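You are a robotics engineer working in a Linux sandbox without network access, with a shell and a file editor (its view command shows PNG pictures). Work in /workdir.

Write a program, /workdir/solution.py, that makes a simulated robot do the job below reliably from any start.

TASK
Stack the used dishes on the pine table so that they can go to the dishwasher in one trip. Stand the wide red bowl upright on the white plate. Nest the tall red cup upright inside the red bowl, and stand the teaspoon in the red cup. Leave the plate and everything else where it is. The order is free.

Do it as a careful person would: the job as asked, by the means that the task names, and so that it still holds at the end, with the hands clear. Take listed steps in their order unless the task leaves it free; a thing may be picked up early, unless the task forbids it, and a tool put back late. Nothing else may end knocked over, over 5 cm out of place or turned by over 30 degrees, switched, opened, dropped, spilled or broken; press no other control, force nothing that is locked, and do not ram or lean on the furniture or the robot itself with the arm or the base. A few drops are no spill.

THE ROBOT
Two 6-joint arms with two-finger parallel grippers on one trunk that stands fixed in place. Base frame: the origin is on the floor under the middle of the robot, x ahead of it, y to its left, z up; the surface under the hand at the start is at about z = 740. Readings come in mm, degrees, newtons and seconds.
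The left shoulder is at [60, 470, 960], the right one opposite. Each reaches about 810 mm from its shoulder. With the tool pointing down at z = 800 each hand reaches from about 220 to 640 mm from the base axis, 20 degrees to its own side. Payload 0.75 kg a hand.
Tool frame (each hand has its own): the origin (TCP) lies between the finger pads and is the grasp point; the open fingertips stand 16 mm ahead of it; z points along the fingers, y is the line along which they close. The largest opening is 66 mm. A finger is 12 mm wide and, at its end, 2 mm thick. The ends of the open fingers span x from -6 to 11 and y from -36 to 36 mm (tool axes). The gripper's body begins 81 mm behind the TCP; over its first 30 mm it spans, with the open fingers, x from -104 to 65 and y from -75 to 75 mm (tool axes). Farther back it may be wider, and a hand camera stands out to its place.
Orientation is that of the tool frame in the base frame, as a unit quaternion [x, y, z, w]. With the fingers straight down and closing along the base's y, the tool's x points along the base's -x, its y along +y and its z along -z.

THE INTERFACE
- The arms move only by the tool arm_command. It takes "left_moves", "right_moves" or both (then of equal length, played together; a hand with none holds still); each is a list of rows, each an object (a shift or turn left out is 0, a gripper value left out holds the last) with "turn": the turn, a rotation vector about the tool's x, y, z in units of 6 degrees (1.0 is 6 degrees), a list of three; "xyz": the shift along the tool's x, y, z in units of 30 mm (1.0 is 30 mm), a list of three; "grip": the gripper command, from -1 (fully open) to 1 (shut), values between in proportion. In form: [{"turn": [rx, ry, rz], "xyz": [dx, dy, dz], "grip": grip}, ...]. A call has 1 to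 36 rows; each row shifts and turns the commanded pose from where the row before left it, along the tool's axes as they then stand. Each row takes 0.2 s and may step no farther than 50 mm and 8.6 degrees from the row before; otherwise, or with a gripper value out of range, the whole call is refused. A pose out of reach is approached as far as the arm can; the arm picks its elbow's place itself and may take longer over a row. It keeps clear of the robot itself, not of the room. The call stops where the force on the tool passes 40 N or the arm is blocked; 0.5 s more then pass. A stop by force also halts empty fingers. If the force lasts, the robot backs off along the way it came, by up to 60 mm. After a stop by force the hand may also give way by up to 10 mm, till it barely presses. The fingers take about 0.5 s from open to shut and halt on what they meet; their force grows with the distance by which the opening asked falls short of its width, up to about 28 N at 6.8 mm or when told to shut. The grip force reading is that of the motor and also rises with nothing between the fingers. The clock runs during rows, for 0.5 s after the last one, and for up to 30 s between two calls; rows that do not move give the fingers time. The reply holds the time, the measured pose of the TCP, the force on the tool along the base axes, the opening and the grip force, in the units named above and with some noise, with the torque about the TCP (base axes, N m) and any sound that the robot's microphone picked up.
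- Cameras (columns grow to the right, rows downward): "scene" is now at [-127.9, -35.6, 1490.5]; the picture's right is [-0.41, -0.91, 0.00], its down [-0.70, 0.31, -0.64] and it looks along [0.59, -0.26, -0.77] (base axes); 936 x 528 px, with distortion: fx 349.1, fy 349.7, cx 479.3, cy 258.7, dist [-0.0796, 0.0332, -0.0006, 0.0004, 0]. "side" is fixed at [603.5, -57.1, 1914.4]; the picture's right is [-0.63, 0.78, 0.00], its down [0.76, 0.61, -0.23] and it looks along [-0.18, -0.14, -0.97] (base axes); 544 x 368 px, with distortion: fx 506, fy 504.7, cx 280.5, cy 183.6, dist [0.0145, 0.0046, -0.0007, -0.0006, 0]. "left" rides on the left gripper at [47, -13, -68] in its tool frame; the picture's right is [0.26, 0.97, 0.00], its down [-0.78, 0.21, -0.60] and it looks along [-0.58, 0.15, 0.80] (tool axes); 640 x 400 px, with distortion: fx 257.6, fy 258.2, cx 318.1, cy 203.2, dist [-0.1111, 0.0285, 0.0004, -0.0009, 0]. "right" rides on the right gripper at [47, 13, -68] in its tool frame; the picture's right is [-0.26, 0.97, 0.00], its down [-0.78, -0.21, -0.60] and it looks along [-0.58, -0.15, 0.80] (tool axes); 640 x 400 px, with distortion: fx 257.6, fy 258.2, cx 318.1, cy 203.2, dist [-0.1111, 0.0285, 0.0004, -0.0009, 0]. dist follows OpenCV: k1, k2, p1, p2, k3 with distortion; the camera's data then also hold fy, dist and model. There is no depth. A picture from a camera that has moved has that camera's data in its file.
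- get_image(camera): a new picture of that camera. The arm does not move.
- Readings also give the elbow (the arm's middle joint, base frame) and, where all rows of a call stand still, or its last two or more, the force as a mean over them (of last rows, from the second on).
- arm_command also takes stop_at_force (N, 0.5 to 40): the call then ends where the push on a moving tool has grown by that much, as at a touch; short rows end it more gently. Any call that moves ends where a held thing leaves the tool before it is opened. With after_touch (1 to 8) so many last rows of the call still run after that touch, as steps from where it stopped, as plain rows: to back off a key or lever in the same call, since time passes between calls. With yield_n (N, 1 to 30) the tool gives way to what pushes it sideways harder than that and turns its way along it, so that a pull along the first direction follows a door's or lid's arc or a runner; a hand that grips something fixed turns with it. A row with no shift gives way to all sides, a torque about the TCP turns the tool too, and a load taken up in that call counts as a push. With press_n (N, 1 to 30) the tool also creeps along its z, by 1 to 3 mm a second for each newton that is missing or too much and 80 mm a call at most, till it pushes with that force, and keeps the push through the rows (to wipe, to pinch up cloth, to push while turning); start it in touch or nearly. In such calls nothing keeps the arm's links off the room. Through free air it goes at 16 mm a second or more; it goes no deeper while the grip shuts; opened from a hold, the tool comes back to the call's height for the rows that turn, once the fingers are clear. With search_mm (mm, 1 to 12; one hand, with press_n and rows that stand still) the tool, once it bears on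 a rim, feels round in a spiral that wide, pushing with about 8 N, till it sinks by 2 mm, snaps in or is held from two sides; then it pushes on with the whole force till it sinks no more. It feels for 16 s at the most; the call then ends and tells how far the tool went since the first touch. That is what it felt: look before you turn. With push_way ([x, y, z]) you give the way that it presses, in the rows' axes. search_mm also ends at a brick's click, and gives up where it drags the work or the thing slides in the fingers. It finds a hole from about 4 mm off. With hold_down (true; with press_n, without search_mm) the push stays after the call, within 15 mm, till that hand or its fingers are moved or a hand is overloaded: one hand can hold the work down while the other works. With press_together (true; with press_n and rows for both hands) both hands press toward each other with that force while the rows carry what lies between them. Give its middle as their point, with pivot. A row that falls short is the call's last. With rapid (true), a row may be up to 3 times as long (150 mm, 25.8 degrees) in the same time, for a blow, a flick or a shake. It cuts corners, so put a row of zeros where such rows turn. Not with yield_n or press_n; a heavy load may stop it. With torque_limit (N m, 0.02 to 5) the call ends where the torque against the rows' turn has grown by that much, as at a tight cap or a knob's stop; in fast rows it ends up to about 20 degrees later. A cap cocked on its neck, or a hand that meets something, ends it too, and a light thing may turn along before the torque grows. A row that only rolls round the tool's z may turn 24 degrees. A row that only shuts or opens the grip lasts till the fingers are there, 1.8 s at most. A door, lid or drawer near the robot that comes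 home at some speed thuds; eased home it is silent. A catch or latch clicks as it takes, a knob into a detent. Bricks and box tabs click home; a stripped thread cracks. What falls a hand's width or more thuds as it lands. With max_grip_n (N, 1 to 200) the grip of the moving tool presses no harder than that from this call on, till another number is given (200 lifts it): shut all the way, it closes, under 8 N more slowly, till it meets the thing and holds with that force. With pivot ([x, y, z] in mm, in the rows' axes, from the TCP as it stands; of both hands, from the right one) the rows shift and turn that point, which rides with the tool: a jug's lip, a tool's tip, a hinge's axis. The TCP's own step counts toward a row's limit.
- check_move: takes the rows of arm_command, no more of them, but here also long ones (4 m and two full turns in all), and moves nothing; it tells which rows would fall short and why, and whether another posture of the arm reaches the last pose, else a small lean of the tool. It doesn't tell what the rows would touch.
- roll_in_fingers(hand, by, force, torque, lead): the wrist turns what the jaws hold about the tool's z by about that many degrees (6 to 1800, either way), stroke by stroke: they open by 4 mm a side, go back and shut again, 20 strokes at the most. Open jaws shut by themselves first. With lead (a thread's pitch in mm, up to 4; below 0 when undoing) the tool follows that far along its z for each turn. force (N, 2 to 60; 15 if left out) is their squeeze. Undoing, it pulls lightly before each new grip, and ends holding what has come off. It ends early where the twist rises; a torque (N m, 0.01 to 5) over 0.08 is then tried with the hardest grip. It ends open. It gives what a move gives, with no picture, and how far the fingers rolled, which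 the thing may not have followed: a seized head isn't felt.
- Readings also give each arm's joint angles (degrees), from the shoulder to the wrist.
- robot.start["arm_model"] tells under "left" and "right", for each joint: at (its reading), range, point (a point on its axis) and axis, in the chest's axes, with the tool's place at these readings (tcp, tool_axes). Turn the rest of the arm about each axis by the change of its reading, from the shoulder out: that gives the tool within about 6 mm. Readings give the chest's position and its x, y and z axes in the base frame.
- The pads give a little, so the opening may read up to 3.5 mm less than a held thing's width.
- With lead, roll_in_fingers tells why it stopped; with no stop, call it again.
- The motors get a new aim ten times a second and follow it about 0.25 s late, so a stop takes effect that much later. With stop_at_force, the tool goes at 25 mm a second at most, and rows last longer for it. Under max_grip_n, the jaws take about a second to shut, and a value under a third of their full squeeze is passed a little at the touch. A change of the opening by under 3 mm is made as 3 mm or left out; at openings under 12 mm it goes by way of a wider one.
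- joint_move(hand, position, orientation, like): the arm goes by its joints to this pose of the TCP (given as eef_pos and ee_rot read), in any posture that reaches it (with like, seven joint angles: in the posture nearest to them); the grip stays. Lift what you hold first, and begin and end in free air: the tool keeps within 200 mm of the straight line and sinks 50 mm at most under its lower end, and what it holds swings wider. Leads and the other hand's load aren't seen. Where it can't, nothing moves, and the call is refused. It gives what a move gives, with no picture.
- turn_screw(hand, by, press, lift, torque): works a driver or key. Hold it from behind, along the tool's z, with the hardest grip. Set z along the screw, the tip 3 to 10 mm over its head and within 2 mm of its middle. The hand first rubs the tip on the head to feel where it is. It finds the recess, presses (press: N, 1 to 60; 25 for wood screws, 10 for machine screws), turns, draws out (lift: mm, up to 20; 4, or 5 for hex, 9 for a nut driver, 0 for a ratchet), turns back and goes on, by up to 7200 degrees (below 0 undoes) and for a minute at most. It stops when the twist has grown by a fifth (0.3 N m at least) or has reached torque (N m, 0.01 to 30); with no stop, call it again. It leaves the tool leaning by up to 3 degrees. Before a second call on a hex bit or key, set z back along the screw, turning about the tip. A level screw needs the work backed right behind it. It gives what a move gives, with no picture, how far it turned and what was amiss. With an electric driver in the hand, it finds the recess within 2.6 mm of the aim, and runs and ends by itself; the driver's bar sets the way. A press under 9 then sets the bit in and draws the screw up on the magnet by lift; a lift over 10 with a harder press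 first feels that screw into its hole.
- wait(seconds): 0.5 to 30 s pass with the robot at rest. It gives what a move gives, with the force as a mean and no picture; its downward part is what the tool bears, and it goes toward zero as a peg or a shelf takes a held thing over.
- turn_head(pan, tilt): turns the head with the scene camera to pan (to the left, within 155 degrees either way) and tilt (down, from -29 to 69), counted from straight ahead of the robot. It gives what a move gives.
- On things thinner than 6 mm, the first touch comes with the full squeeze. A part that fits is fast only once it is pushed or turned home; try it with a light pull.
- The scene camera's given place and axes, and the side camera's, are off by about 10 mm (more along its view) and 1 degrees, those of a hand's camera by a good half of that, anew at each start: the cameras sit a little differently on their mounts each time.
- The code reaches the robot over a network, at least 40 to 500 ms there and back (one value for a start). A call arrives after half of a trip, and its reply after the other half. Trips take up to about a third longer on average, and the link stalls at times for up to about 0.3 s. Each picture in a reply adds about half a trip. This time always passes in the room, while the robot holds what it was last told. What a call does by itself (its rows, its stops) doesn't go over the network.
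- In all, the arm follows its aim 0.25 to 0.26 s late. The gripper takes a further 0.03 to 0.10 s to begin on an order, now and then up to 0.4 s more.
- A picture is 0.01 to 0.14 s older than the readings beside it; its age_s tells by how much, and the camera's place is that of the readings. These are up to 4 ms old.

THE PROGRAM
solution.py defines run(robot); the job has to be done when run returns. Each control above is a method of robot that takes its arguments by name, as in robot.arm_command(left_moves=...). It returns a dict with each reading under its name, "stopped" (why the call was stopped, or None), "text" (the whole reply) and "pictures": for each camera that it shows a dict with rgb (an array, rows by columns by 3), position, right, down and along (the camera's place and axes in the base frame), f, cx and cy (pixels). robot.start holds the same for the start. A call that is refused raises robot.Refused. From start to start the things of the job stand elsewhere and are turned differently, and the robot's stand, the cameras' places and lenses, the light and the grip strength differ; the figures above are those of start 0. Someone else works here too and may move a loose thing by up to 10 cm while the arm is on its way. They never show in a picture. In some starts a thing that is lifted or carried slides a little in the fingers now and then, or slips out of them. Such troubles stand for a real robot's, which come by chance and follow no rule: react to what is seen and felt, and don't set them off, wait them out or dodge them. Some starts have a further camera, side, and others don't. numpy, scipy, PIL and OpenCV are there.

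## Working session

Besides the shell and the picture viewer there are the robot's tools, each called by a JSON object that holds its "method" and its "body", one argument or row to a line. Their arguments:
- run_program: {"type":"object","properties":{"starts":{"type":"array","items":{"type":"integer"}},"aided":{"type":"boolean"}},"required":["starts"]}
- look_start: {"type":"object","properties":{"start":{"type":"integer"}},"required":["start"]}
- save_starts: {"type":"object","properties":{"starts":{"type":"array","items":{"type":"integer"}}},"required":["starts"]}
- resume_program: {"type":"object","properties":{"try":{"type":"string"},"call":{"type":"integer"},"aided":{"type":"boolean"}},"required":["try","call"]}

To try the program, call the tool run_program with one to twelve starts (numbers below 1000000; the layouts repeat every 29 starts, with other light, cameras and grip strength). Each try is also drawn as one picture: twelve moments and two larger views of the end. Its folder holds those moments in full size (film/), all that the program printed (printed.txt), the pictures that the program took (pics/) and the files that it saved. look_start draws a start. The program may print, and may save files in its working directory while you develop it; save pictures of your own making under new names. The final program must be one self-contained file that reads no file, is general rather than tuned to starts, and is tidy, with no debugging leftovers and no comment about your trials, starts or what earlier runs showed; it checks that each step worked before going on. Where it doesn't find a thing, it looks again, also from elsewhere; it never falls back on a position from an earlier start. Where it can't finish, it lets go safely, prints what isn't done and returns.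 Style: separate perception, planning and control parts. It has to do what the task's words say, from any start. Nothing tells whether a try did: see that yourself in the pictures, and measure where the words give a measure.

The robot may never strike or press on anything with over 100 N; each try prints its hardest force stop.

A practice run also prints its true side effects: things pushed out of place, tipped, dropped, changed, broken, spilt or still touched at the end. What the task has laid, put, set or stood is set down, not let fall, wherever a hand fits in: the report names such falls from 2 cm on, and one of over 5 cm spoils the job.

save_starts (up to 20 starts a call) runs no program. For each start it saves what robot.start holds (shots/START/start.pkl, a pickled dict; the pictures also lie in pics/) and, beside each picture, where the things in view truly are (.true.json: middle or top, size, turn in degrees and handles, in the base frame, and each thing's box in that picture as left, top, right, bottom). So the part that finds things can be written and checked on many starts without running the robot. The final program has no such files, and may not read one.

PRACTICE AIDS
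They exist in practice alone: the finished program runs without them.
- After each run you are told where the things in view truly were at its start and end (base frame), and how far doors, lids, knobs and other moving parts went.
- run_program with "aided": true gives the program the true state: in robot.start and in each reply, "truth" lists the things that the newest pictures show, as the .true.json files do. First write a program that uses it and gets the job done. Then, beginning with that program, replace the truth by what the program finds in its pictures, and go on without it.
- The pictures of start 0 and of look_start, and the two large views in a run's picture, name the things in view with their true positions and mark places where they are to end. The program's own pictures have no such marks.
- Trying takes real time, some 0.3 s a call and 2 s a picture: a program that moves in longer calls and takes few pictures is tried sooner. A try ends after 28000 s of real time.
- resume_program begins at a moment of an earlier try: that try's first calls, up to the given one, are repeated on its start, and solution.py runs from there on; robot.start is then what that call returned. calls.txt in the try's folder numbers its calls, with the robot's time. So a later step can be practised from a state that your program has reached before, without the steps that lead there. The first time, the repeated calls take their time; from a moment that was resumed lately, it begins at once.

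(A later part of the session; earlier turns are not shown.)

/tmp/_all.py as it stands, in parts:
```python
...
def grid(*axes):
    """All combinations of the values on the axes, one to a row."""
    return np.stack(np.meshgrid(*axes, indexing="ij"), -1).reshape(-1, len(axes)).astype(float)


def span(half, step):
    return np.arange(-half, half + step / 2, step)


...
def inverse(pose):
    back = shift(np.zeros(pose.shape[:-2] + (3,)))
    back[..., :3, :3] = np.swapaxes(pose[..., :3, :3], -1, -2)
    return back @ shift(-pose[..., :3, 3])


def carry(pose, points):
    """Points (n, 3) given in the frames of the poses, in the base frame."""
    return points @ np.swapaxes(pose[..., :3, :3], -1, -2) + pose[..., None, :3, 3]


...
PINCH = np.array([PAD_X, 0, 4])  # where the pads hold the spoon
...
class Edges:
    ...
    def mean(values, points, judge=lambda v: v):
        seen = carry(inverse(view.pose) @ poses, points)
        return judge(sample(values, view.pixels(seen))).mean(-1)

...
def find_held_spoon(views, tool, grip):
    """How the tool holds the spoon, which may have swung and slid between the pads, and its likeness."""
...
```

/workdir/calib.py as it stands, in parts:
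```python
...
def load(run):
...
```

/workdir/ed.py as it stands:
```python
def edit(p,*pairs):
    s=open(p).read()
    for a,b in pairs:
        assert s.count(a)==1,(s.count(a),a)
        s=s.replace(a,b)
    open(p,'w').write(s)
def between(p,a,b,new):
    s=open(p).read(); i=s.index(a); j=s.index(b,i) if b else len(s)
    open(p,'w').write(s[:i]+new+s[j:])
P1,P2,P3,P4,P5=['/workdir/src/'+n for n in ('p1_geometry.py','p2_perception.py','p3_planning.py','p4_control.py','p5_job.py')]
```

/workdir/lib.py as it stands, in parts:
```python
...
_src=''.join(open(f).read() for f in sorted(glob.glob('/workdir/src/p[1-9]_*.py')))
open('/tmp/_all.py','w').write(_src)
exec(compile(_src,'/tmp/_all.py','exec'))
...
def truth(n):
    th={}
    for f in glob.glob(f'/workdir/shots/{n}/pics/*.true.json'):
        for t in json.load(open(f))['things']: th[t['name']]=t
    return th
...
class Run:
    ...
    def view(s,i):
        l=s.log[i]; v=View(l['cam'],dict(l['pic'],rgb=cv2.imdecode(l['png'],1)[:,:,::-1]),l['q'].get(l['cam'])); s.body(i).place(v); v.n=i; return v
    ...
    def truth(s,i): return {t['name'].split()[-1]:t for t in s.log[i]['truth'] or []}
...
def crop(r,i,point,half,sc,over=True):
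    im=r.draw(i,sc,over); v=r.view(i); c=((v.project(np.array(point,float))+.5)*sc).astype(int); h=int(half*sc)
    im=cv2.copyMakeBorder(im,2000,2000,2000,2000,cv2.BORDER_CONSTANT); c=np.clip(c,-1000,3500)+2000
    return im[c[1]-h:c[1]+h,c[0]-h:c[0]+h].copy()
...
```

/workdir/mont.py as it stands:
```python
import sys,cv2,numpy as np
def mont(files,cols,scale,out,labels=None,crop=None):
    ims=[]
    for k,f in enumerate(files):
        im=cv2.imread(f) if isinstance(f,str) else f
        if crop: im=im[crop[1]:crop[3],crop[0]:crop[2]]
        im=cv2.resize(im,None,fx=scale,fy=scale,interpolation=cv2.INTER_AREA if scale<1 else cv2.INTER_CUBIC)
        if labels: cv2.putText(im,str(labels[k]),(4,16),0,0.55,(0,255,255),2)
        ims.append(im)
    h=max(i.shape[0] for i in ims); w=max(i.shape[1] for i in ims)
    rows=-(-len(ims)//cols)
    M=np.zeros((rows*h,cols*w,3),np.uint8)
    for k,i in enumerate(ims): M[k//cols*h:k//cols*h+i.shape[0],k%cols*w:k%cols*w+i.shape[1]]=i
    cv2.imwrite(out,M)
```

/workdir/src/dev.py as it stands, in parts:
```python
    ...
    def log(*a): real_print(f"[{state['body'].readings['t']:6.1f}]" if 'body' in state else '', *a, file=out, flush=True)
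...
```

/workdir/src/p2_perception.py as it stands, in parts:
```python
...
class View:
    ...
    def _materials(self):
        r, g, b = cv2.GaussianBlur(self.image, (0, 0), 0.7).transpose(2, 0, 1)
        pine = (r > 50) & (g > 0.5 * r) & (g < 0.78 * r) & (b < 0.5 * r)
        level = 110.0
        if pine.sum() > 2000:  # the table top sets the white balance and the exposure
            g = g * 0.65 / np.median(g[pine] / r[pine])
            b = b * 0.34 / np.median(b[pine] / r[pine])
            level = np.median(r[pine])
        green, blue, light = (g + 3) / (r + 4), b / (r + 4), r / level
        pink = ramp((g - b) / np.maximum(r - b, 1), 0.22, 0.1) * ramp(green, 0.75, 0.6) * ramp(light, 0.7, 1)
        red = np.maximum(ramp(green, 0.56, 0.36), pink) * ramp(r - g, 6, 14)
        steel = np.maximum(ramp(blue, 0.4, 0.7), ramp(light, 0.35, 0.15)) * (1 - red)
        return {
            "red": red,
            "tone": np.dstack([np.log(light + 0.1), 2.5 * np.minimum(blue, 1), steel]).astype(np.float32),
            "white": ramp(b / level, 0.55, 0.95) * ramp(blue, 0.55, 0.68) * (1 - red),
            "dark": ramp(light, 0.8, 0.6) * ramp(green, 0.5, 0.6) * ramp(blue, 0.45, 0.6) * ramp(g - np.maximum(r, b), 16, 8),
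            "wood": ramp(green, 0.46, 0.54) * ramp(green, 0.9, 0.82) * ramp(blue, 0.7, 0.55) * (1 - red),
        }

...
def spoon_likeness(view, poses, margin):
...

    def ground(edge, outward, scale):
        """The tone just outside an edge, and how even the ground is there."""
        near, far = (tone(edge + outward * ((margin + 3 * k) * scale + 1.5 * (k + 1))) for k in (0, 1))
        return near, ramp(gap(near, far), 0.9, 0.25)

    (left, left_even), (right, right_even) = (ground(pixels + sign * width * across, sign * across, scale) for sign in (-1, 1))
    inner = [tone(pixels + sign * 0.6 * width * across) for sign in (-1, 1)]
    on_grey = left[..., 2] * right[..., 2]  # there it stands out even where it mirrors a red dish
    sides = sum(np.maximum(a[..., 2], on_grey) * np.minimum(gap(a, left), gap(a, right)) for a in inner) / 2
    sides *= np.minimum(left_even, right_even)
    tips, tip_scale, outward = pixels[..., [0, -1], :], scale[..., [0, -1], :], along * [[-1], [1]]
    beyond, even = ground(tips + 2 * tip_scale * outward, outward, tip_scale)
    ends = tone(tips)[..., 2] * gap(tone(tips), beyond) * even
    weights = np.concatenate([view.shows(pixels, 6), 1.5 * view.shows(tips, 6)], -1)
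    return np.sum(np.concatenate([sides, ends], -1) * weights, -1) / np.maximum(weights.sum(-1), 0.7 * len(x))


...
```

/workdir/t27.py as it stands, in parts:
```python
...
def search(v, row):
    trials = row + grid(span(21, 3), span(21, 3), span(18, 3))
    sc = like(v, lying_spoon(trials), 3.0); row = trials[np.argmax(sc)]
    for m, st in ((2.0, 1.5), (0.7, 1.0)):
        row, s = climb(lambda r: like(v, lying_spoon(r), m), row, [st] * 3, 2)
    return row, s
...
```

```bash
cd /workdir && awk '/\[ 111.8\]/,/\[ 140.3\] TROUBLE/' runs/035_start132/out.txt | cut -c1-330; awk '/\[ 352.3\]/,/\[ 452.3\]/' runs/035_start132/out.txt | grep -v "   fit" | cut -c1-200
```

```text
[ 111.8]    right grip 0 -> 3.9 23.9 [ 583.1 -198.1  866. ] F [1.5, 0.1, 4.5]
[ 113.0]       r pace10 at [ 578.3 -200.4  867.7] off [ -4.8  -2.3 -18.3] 1.7deg F [-13.2, -8.4, -6.3] w 3.6
[ 114.2]       r pace10 at [ 581.5 -197.4  875.7] off [ -1.6   0.7 -10.3] 1.0deg F [-8.8, -3.6, -7.6] w 3.6
[ 115.2]       r pace10 at [ 582.1 -197.8  877.8] off [-1.   0.3 -8.2] 0.9deg F [4.4, 2.0, -7.2] w 3.6
[ 116.3]       r pace10 at [ 584.5 -196.4  888.4] off [1.4 1.7 2.4] 0.5deg F [25.5, 14.5, -0.4] w 3.6
[ 116.3] seat_dish cup
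[ 116.3]    fit ['s33', 'l34', 'r35'] L  | plate [389.5  18.5 740.1] t0.0 97/101 err[-0.5  0.5  0.1] T0 | bowl [391.8  16.4 746.1] t0.2 226/270 err[-0.   0.4 -0.4] T0 | cup [ 597.2 -159.2  764.3] t6.1 215/261 err[-1.6 -0.8 -0.1] T6
[ 116.3] carry_dish
[ 122.4]       r pace20 at [ 392.2  -18.2 1010.6] off [ 3.3 -2.6 24. ] 2.7deg F [9.2, 13.5, 7.8] w 3.3
[ 122.4]    fit ['s36', 'l37', 'r38'] L  | plate [389.5  18.2 740.1] t0.0 138/142 err[-0.5  0.2  0.1] T0 | bowl [391.9  15.8 745.6] t0.2 289/315 err[ 0.1 -0.1 -0.9] T0 | cup [400.1  18.  883.1] t2.7 235/248 err[0.4 0.9 0.1] T3
[ 125.4]       r pace10 at [ 389.8  -21.  1036.9] off [ 0.  -4.4 25.2] 2.7deg F [-19.0, -27.1, -14.0] w 3.3
[ 126.9]       r pace10 at [ 391.1  -17.  1018.4] off [ 1.3 -0.4  6.6] 0.7deg F [-13.4, -18.6, -7.1] w 3.3
[ 127.9]       r pace10 at [ 391.4  -16.6 1012.7] off [1.6 0.  1. ] 0.4deg F [8.1, 10.5, 8.8] w 3.3
[ 130.5]       r pace10 at [390.7 -17.3 908.2] off [  0.9  -0.6 -14.6] 1.6deg F [15.8, 23.2, 1.6] w 3.3
[ 131.8]       r pace10 at [390.7 -17.3 912.4] off [  0.9  -0.6 -10.4] 1.0deg F [9.7, 13.3, -3.7] w 3.3
[ 132.8]       r pace10 at [388.6 -15.6 923.4] off [-1.2  1.1  0.5] 0.4deg F [17.9, 25.4, 2.7] w 3.3
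[ 133.8]       r pace10 at [388.1 -15.7 923.7] off [-1.7  1.   0.9] 0.4deg F [7.0, 12.3, -3.7] w 3.3
[ 134.8]       r pace10 at [388.2 -17.5 923.6] off [-1.6 -0.8  0.8] 0.1deg F [-3.2, -4.7, -8.9] w 3.3
[ 134.8]    fit ['s39', 'l40', 'r41'] L  | plate [389.6  18.5 740.1] t0.0 136/140 err[-0.4  0.5  0.1] T0 | bowl [391.8  15.7 746. ] t0.4 220/248 err[ 0.  -0.1 -0.5] T0 | cup [390.9  15.6 797.2] t0.3 252/262 err[-0.5  0.6  0.2] T0
[ 138.0]       r pace10 at [389.7 -16.4 918.1] off [ 0.7  1.  15.7] 1.0deg F [7.6, 12.1, 5.6] w 2.7
[ 139.2]       r pace10 at [389.4 -15.9 911.9] off [0.4 1.5 9.5] 1.3deg F [4.8, 7.6, 6.3] w 2.7
[ 140.3]       r pace10 at [388.9 -17.9 903.3] off [-0.2 -0.6  1. ] 0.3deg F [-6.3, -8.2, 0.7] w 2.7
[ 140.3]    fit ['s42', 'l43', 'r44'] L  | plate [388.9  18.5 740. ] t0.0 126/131 err[-1.1  0.5  0. ] T0 | bowl [391.8  16.4 749.4] t8.2 217/236 err[-0.9  0.9 -0.5] T8 | cup [401.6  15.8 775.4] t4.6 238/246 err[-1.2  0.3  0.1] T4
[ 140.3] TROUBLE the bowl has left its place
[ 352.3]    left grip 0 -> 5.4 24.1 [321.  247.7 757.4] F [-2.0, 1.9, 2.9]
[ 354.1]       l pace10 at [316.1 251.2 791.1] off [ -4.8   3.5 -11.3] 1.4deg F [2.6, -0.7, -10.3] w 5.4
[ 354.1] hand_over
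[ 354.1] carry_spoon
[ 362.7]       l pace20 at [331.1 210.7 901.3] off [ 1.1 -0.3  5.9] 0.8deg F [1.8, -0.2, 6.0] w 5.4
[ 363.9]    right grip 40.0 -> 39.6 0.0 [ 315.3 -434.2 1089. ] F [3.1, -1.8, 3.0]
[ 368.8]       r pace36 at [280.8 126.2 960. ] off [ 2.6 -5.5 -6.3] 1.5deg F [-4.0, -19.3, 1.6] w 39.6
[ 368.8]    held ['s88', 'l89', 'r90'] 0.70 [331.1 202.7 905. ] yaw 88 z 849 err[ 0.1 -5.3 16. ] T(92.0, 52, [829.0, 950.0]) change [ 0.  5. -1.] hold [76.   0.5  6.8]
[ 372.1]       r pace10 at [279.1 132.3 977.3] off [ 2.5 -3.4 -6.7] 0.6deg F [-3.5, -24.4, -1.8] w 39.6
[ 373.2]       r pace10 at [277.9 134.8 983.1] off [ 1.3 -0.9 -0.9] 0.7deg F [-1.9, -23.1, -2.4] w 39.6
[ 375.6]       r pace10 at [322.1 168.9 939.5] off [-2.1 -1.6 -3.3] 0.8deg F [-6.9, -26.7, -0.5] w 39.6
[ 376.6]       r pace10 at [324.2 171.  943.3] off [0.  0.5 0.6] 0.3deg F [-2.6, -8.5, 2.6] w 39.6
[ 377.9]    right grip 0 -> 8.1 24.0 [327.  169.9 942.9] F [-2.1, -8.7, 1.0]
[ 379.1]    left grip 40.0 -> 40.2 0.1 [330.8 212.1 898.2] F [5.4, -0.7, 1.8]
[ 380.3]       l pace10 at [331.4 221.7 899.2] off [ 0.7  0.4 -6.7] 1.2deg F [9.3, -5.0, -8.5] w 40.2
[ 381.7]       l pace20 at [329.6 267.2 936.3] off [-0.9 -0.2 -8. ] 1.2deg F [2.0, -2.2, -9.7] w 40.2
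[ 381.7]    held ['s91', 'l92', 'r93'] 0.51 [320.  203.  904.2] yaw 96 z 849 err[-8.  -7.  16.2] T(104.0, 95, [823.0, 954.0]) change [-0.4 -0.5  5. ] hold [19.5 -9.5  2.4]
[ 381.7] watch
[ 392.8]       l pace36 at [ 481.9  267.9 1084. ] off [-1.5 -0.8 -0.7] 0.6deg F [-17.6, 0.6, -6.2] w 40.2
[ 393.8] stand_spoon
[ 393.8] carry_spoon
[ 398.5]       r pace20 at [ 410.2   25.1 1035.4] off [  1.6   2.1 -25.9] 2.9deg F [15.6, 26.6, 6.4] w 8.4
[ 398.5] spoon_landing
[ 398.5]    held ['s94', 'l95'] 0.15 [399.4  19.4 989.1] yaw -126 z 920 err[-8.6  1.4 21.1] T(-135.0, 104, [898.0, 1038.0]) change [-0.  -0.   0.5] hold [22.5 -9.5  2.9]
[ 401.5]       r pace10 at [ 412.5   23.7 1043.4] off [  0.1  -0.7 -17.4] 1.6deg F [-9.4, -14.2, -10.0] w 8.4
[ 402.7]       r pace10 at [ 413.6   24.3 1051.5] off [ 1.1 -0.1 -9.3] 1.2deg F [4.2, 7.7, 0.4] w 8.4
[ 403.7]       r pace10 at [ 413.9   24.3 1052.3] off [ 1.5 -0.1 -8.5] 1.1deg F [7.3, 11.2, -0.1] w 8.4
[ 404.8]       r pace10 at [ 414.3   24.1 1055.6] off [ 1.8 -0.3 -5.2] 0.7deg F [0.6, -2.1, -8.3] w 8.4
[ 405.8]       r pace10 at [ 413.    25.2 1060.7] off [ 0.6  0.8 -0.1] 0.1deg F [2.2, 3.4, -6.7] w 8.4
[ 405.8] spoon_landing
[ 405.8]    held ['s97', 'l98'] 0.18 [ 402.    20.6 1016.5] yaw -129 z 947 err[-10.    0.6  21.5] T(-137.0, 102, [925.0, 1065.0]) change [-0.2 -0.   2. ] hold [24.5 -9.5  2.4]
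[ 408.8]       r pace10 at [ 412.    25.9 1065.5] off [0.9 1.6 4.6] 0.6deg F [16.0, 26.9, 9.1] w 8.4
[ 409.8]       r pace10 at [ 411.2   25.1 1063.2] off [0.1 0.8 2.3] 0.5deg F [13.9, 24.6, 8.0] w 8.4
[ 413.4]       r pace10 at [402.5  21.7 948.7] off [ 0.1  2.3 24.8] 2.5deg F [3.6, 5.2, 6.6] w 8.4
[ 414.6]       r pace10 at [402.4  20.7 929.8] off [-0.1  1.2  5.9] 0.9deg F [3.0, 1.4, 3.6] w 8.4
[ 415.6]       r pace10 at [402.   18.5 921.4] off [-0.4 -0.9 -2.5] 0.3deg F [-3.0, -6.0, 1.7] w 8.4
[ 416.8]       r pace10 at [401.6  18.  920.9] off [-0.9 -1.4 -3. ] 0.5deg F [-5.5, -10.3, 1.6] w 8.4
[ 417.8]       r pace10 at [401.6  18.3 921.8] off [-0.9 -1.1 -2.1] 0.5deg F [-9.6, -17.6, -2.2] w 8.4
[ 419.8]       r pace4 at [403.7  22.4 908.6] off [1.2 2.9 4.7] 0.1deg F [1.8, 4.8, 6.3] w 8.4
[ 420.9]       r pace10 at [404.   22.  905.9] off [1.5 2.6 1.9] 0.6deg F [7.5, 14.3, 8.1] w 8.4
[ 421.9]       r pace10 at [403.7  21.5 905.1] off [1.2 2.1 1.2] 0.8deg F [7.4, 11.1, 5.9] w 8.4
[ 423.9]    right grip 16.0 -> 16.2 0.1 [404.6  21.3 905.6] F [0.6, 1.9, 1.4]
[ 425.2]       r pace10 at [402.1  18.6 902.5] off [ -2.5  -2.7 -15.1] 1.3deg F [1.6, 1.2, -2.1] w 16.2
[ 426.4]       r pace10 at [402.1  17.8 904.3] off [ -2.4  -3.5 -13.3] 1.6deg F [-3.5, -7.0, -7.2] w 16.2
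[ 427.6]       r pace10 at [403.2  19.1 909.8] off [-1.4 -2.2 -7.8] 1.1deg F [-1.9, -1.9, -7.5] w 16.2
[ 428.6]       r pace10 at [404.5  19.8 914.2] off [-0.1 -1.5 -3.4] 0.5deg F [-1.2, -1.7, -8.0] w 16.2
[ 430.4]       r pace10 at [406.   22.8 963.9] off [ 1.5  1.5 -1.7] 0.3deg F [-1.1, -0.4, -9.3] w 16.2
[ 430.4] withdraw
[ 435.7]       r pace36 at [ 318.8 -433.9 1085.5] off [ 2.5 -0.2 -4.5] 0.7deg F [11.6, 0.1, 4.3] w 16.2
[ 437.2]    right grip 66.0 -> 66.0 0.0 [ 317.9 -434.3 1085. ] F [6.1, -0.8, -0.3]
[ 440.4]       l pace36 at [ 320.5  430.6 1086.6] off [ 1.5 -2.1 -2.3] 0.7deg F [11.6, -0.8, 4.7] w 40.2
[ 441.6]    left grip 66.0 -> 66.0 0.0 [ 318.7  432.5 1086.3] F [11.5, 1.7, 6.9]
[ 441.6] survey
[ 441.6] other_views
[ 441.6] locate_spoon
[ 441.6] spoon_stands
[ 447.4]       l pace36 at [370.4  23.5 992.5] off [-0.9  3.3 -0.5] 1.0deg F [-11.5, 17.9, -5.3] w 66.0
[ 452.3]       l pace36 at [ 322.4  432.5 1086.8] off [ 3.5 -0.4 -2.2] 0.7deg F [11.5, 0.3, 4.0] w 66.0
```

```bash
cd /workdir && python3 - <<'E'
from lib import *
r=Run('035_start132'); ims=[]
for i in (88,89,90,91,92,93,94,95,96):
    t=r.truth(i).get('teaspoon') or r.truth(i-1)['teaspoon']; cam=r.log[i]['cam']
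    ims.append(crop(r,i,t['centre'],60 if cam=='scene' else 200,5 if cam=='scene' else 1.5))
mont(ims,3,1,'v/a.png',[str(i) for i in (88,89,90,91,92,93,94,95,96)])
E
```

```text
(no output)
```

View /workdir/v/a.png

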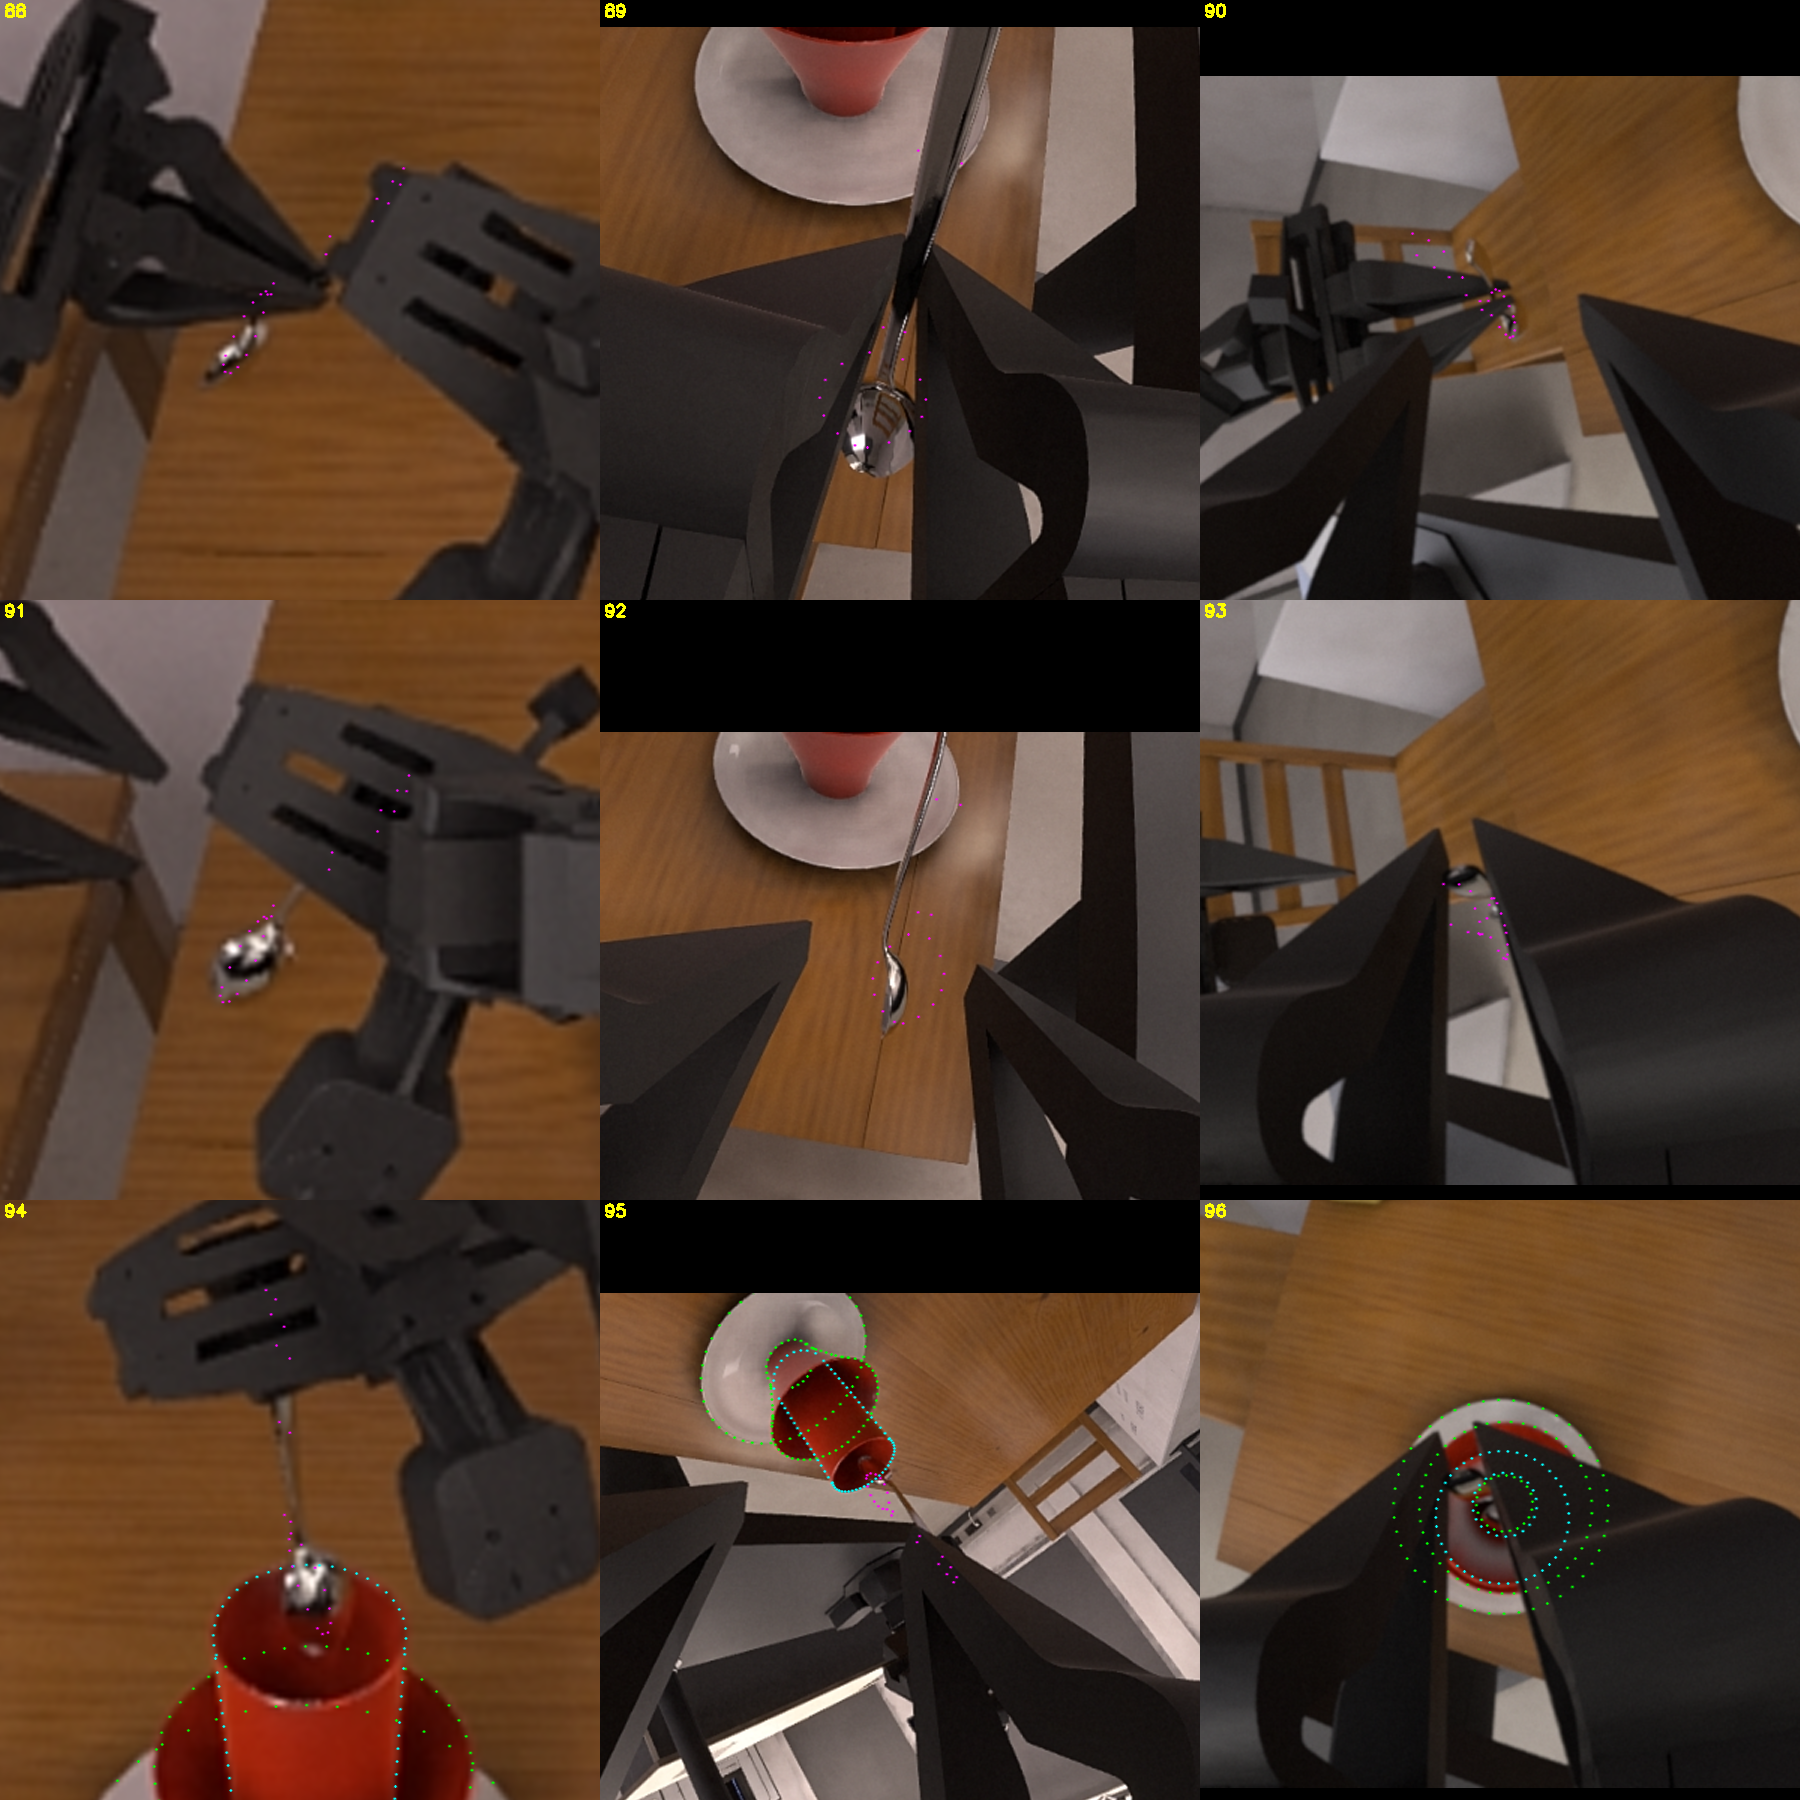

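```bash
cd /workdir && cat > t49.py <<'E'
# collect held-spoon cases once
from lib import *
import re
cases=[]
for d in sorted(sum((glob.glob('runs/'+a+'_*') for a in sys.argv[1:]),[])):
    r = Run(os.path.basename(d)); off = np.zeros(3); seen=set()
    for line in open(d + '/out.txt'):
        m = re.search(r"   (spoon|held) (\[.*?\]) (\S+) .*err\[(.*?)\]", line)
        if not m: continue
        idx = [int(x[1:]) for x in eval(m.group(2))]; err = np.array(m.group(4).split(), float)
        if m.group(1) == 'spoon':
            if len(idx) == 3 and np.abs(err).max() < 12: off = err
            continue
        if tuple(idx) in seen: continue
        seen.add(tuple(idx)); l=r.log[idx[0]]; t=next((r.truth(i)['teaspoon'] for i in idx if 'teaspoon' in r.truth(i)),None)
        cases.append(dict(run=os.path.basename(d),idx=idx,tool=l['tool'],grip=l['grip'],w=l['w'],true=np.array(t['centre'])+off,t=t))
pickle.dump(cases,open('held_cases.pkl','wb')); print(len(cases))
E
python3 t49.py 028 031 032 034 035
cat > t50.py <<'E'
import lib
from lib import *
from multiprocessing import Pool
cases=pickle.load(open('held_cases.pkl','rb'))
SRC=open('/tmp/_all.py').read()
def variant(*pairs):
    s=SRC
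    for a,b in pairs:
        assert s.count(a)==1,a
        s=s.replace(a,b)
    import types; m=types.ModuleType('m'); sys.modules['m']=m; exec(s,m.__dict__); return m
exec(open(sys.argv[1]).read())
def job(run):
    r=Run(run); out=[]
    for c in cases:
        if c['run']!=run: continue
        row=[]
        for name,m in V.items():
            lib.View,lib.Body=m.View,m.Body
            views=[r.view(i) for i in c['idx']]
            g,v=m.find_held_spoon(views,c['tool'],c['grip'])
            row.append((v,np.linalg.norm(carry(c['tool']@inverse(g),np.array([[70,0,7.]]))[0]-c['true'])))
        prior=np.linalg.norm(carry(c['tool']@inverse(c['grip']),np.array([[70,0,7.]]))[0]-c['true'])
        out.append((c,prior,row))
    return out
with Pool(2) as p: res=sum(p.map(job,sorted({c['run'] for c in cases}),1),[])
print(list(V))
for c,prior,row in res:
    if max(e for v,e in row)>7.5: print(c['run'],c['idx'],f"hold {carry(c['grip'],PINCH[None])[0,0]:.0f} w {min(c['w'].values())} prior {prior:4.1f}",' | '.join(f'{v:.2f} {e:4.1f}' for v,e in row))
for kind,f in (('neck',lambda c:carry(c['grip'],PINCH[None])[0,0]>45),('flat3',lambda c:carry(c['grip'],PINCH[None])[0,0]<45 and len(c['idx'])==3),('flat2',lambda c:len(c['idx'])==2)):
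    sel=[(p,row) for c,p,row in res if f(c) and 1<min(c['w'].values())<7]
    E=np.array([[e for v,e in row] for p,row in sel]); S=np.array([[v for v,e in row] for p,row in sel])
    print(kind,len(sel),'prior %.2f'%np.sqrt(np.mean([p**2 for p,_ in sel])),'rms',np.sqrt((E**2).mean(0)).round(2).tolist(),'score p10',np.percentile(S,10,axis=0).round(2).tolist())
E
cat > v1.py <<'E'
G=("np.maximum(a[..., 2], on_grey)","a[..., 2]")
N=("trials = grid(span(24, 3), span(6, 3), span(15, 5), span(12, 3), [0])","trials = grid(span(24, 3), span(6, 3), span(15, 5), span(4, 4), [0])")
V={'now':variant(),'nogrey':variant(G),'nogrey narrow':variant(G,N)}
E
time python3 t50.py v1.py
```

```text
136
['now', 'nogrey', 'nogrey narrow']
028_start107 [56, 57] hold 19 w 1.1 prior  3.5 0.53  8.3 | 0.53  8.3 | 0.53  8.3
028_start13 [67, 68, 69] hold 76 w 0.0 prior  7.0 0.65  9.8 | 0.54  5.6 | 0.54  5.6
028_start13 [88, 89, 90] hold 20 w 0.0 prior  7.5 0.21  7.9 | 0.20  9.8 | 0.20  9.8
028_start71 [56, 57, 58] hold 76 w 3.1 prior  9.0 0.72  7.5 | 0.66  7.5 | 0.66  7.5
032_start119 [55, 56, 57] hold 64 w 5.2 prior  2.8 0.78  7.7 | 0.78  4.2 | 0.78  4.2
032_start119 [96, 97, 98] hold 64 w 0.0 prior 29.2 0.42 33.5 | 0.41 33.5 | 0.41 24.7
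032_start122 [58, 59, 60] hold 64 w 5.3 prior 11.7 0.50  5.3 | 0.51  3.7 | 0.49  9.3
032_start123 [50, 51, 52] hold 64 w 5.0 prior  3.8 0.99 17.0 | 0.83  4.6 | 0.83  4.6
032_start125 [55, 56, 57] hold 64 w 5.1 prior  1.3 0.80 18.7 | 0.69  3.0 | 0.69  3.0
034_start119 [61, 62] hold 20 w 1.8 prior  2.4 0.44 10.5 | 0.44 10.5 | 0.44 10.5
035_start132 [88, 89, 90] hold 64 w 5.4 prior  3.8 0.70 16.9 | 0.70  5.0 | 0.70  5.0
035_start132 [91, 92, 93] hold 21 w 8.1 prior 17.5 0.51 18.3 | 0.51 18.3 | 0.52 19.1
035_start132 [94, 95] hold 20 w 8.4 prior 19.8 0.15 22.3 | 0.15 22.3 | 0.13 16.7
035_start132 [97, 98] hold 20 w 8.4 prior 19.0 0.17 24.1 | 0.17 24.1 | 0.17 24.1
035_start133 [55, 56, 57] hold 64 w 5.2 prior  1.2 0.73 11.4 | 0.58  2.7 | 0.58  2.7
035_start133 [61, 62] hold 23 w 1.9 prior  6.3 0.42  8.1 | 0.39  7.1 | 0.39  7.1
035_start138 [59, 60] hold 20 w 2.0 prior  3.3 0.42 10.8 | 0.39  5.3 | 0.39  5.3
neck 41 prior 5.41 rms [6.4, 3.95, 4.3] score p10 [0.7, 0.66, 0.66]
flat3 36 prior 4.26 rms [3.24, 3.18, 3.13] score p10 [0.73, 0.7, 0.71]
flat2 46 prior 3.91 rms [4.59, 4.24, 4.09] score p10 [0.39, 0.36, 0.36]
real	1m34.351s
user	3m3.650s
sys	0m0.786s
```

```bash
cd /workdir && python3 - <<'E'
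from ed import *
edit(P2,("""    on_grey = left[..., 2] * right[..., 2]  # there it stands out even where it mirrors a red dish
    sides = sum(np.maximum(a[..., 2], on_grey) * np.minimum""","""    on_grey = left[..., 2] * right[..., 2]  # there it also counts where it mirrors a red dish
    sides = sum((a[..., 2] + on_grey * a[..., 3]) * np.minimum"""),
("2.5 * np.minimum(blue, 1), steel])","2.5 * np.minimum(blue, 1), steel, red])"))
E
cat > v1.py <<'E'
PEN="[0.005, 0.015, 0.008, 0.006, 0.015]"
V={'now':variant(),'a':variant((PEN,"[0.008, 0.02, 0.012, 0.009, 0.02]")),'b':variant((PEN,"[0.008, 0.025, 0.016, 0.008, 0.025]"))}
E
time python3 t50.py v1.py;  python3 t45.py 0 1 032_start119 | tail -8
```

```text
['now', 'a', 'b']
028_start107 [56, 57] hold 19 w 1.1 prior  3.5 0.53  8.3 | 0.48  8.3 | 0.45  3.5
028_start13 [79, 80, 81] hold 20 w 0.0 prior  8.1 0.72  7.3 | 0.66  8.1 | 0.63  8.1
028_start13 [88, 89, 90] hold 20 w 0.0 prior  7.5 0.21  7.9 | 0.20  9.4 | 0.19  7.9
028_start71 [56, 57, 58] hold 76 w 3.1 prior  9.0 0.66  7.5 | 0.63  9.9 | 0.61  9.0
032_start119 [96, 97, 98] hold 64 w 0.0 prior 29.2 0.41 33.5 | 0.37 27.3 | 0.37 27.3
032_start122 [58, 59, 60] hold 64 w 5.3 prior 11.7 0.51  3.7 | 0.41  5.3 | 0.41  7.7
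034_start119 [61, 62] hold 20 w 1.8 prior  2.4 0.44 10.5 | 0.40  5.5 | 0.38  5.4
035_start132 [91, 92, 93] hold 21 w 8.1 prior 17.5 0.51 18.3 | 0.47 19.1 | 0.47 19.1
035_start132 [94, 95] hold 20 w 8.4 prior 19.8 0.15 22.3 | 0.14 22.3 | 0.12 20.1
035_start132 [97, 98] hold 20 w 8.4 prior 19.0 0.17 24.1 | 0.15 24.1 | 0.14 18.3
neck 41 prior 5.41 rms [3.99, 4.3, 4.35] score p10 [0.66, 0.63, 0.61]
flat3 36 prior 4.26 rms [3.18, 3.15, 3.27] score p10 [0.7, 0.66, 0.63]
flat2 46 prior 3.91 rms [4.3, 3.99, 3.57] score p10 [0.37, 0.35, 0.35]
032_start119 [76, 77, 78] old 0.45 [492.  153.3 -12. ] new 0.54 [-5.7 -0.3 -0.3] yaw -87/-87.0 pitch 6 T7  0.7s
032_start119 [76, 77, 78, 83] old 0.81 [  0.3  14.8 -12. ] new 0.90 [-3.2  4.  -1.1] yaw -87/-87.0 pitch 4 T7  1.1s
032_start119 [84] old 0.35 [-11.5  18.1 -12. ] new 0.50 [-5.9 16.5 -3.2] yaw -79/-87.0 pitch -6 T7 rev 0.33 0.1s
032_start119 [85] old 0.38 [-12.   21.1 -12. ] new 0.44 [-8.1 21.7 -5.2] yaw -78/-87.0 pitch -6 T7 rev 0.33 0.1s
032_start119 [86, 87, 88] old 0.45 [497.8 139.6 -12. ] new 0.59 [-4.3  2.3 -0.4] yaw -66/-65.0 pitch 6 T9  0.7s
032_start119 [86, 87, 88, 93] old 0.67 [ -8.   24.7 -12. ] new 0.92 [-5.  11.3 -4.2] yaw -72/-65.0 pitch -6 T9  1.1s
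032_start119 [94] old 0.45 [-14.3  15.4 -12. ] new 0.48 [-11.9  17.   -4.6] yaw -61/-65.0 pitch -6 T9 rev 0.35 0.1s
032_start119 [95] old 0.44 [-18.   22.2 -12. ] new 0.43 [-14.6  22.2  -3.4] yaw -60/-65.0 pitch -6 T9 rev 0.31 0.1s
real	1m44.985s
user	3m24.802s
sys	0m0.728s
```

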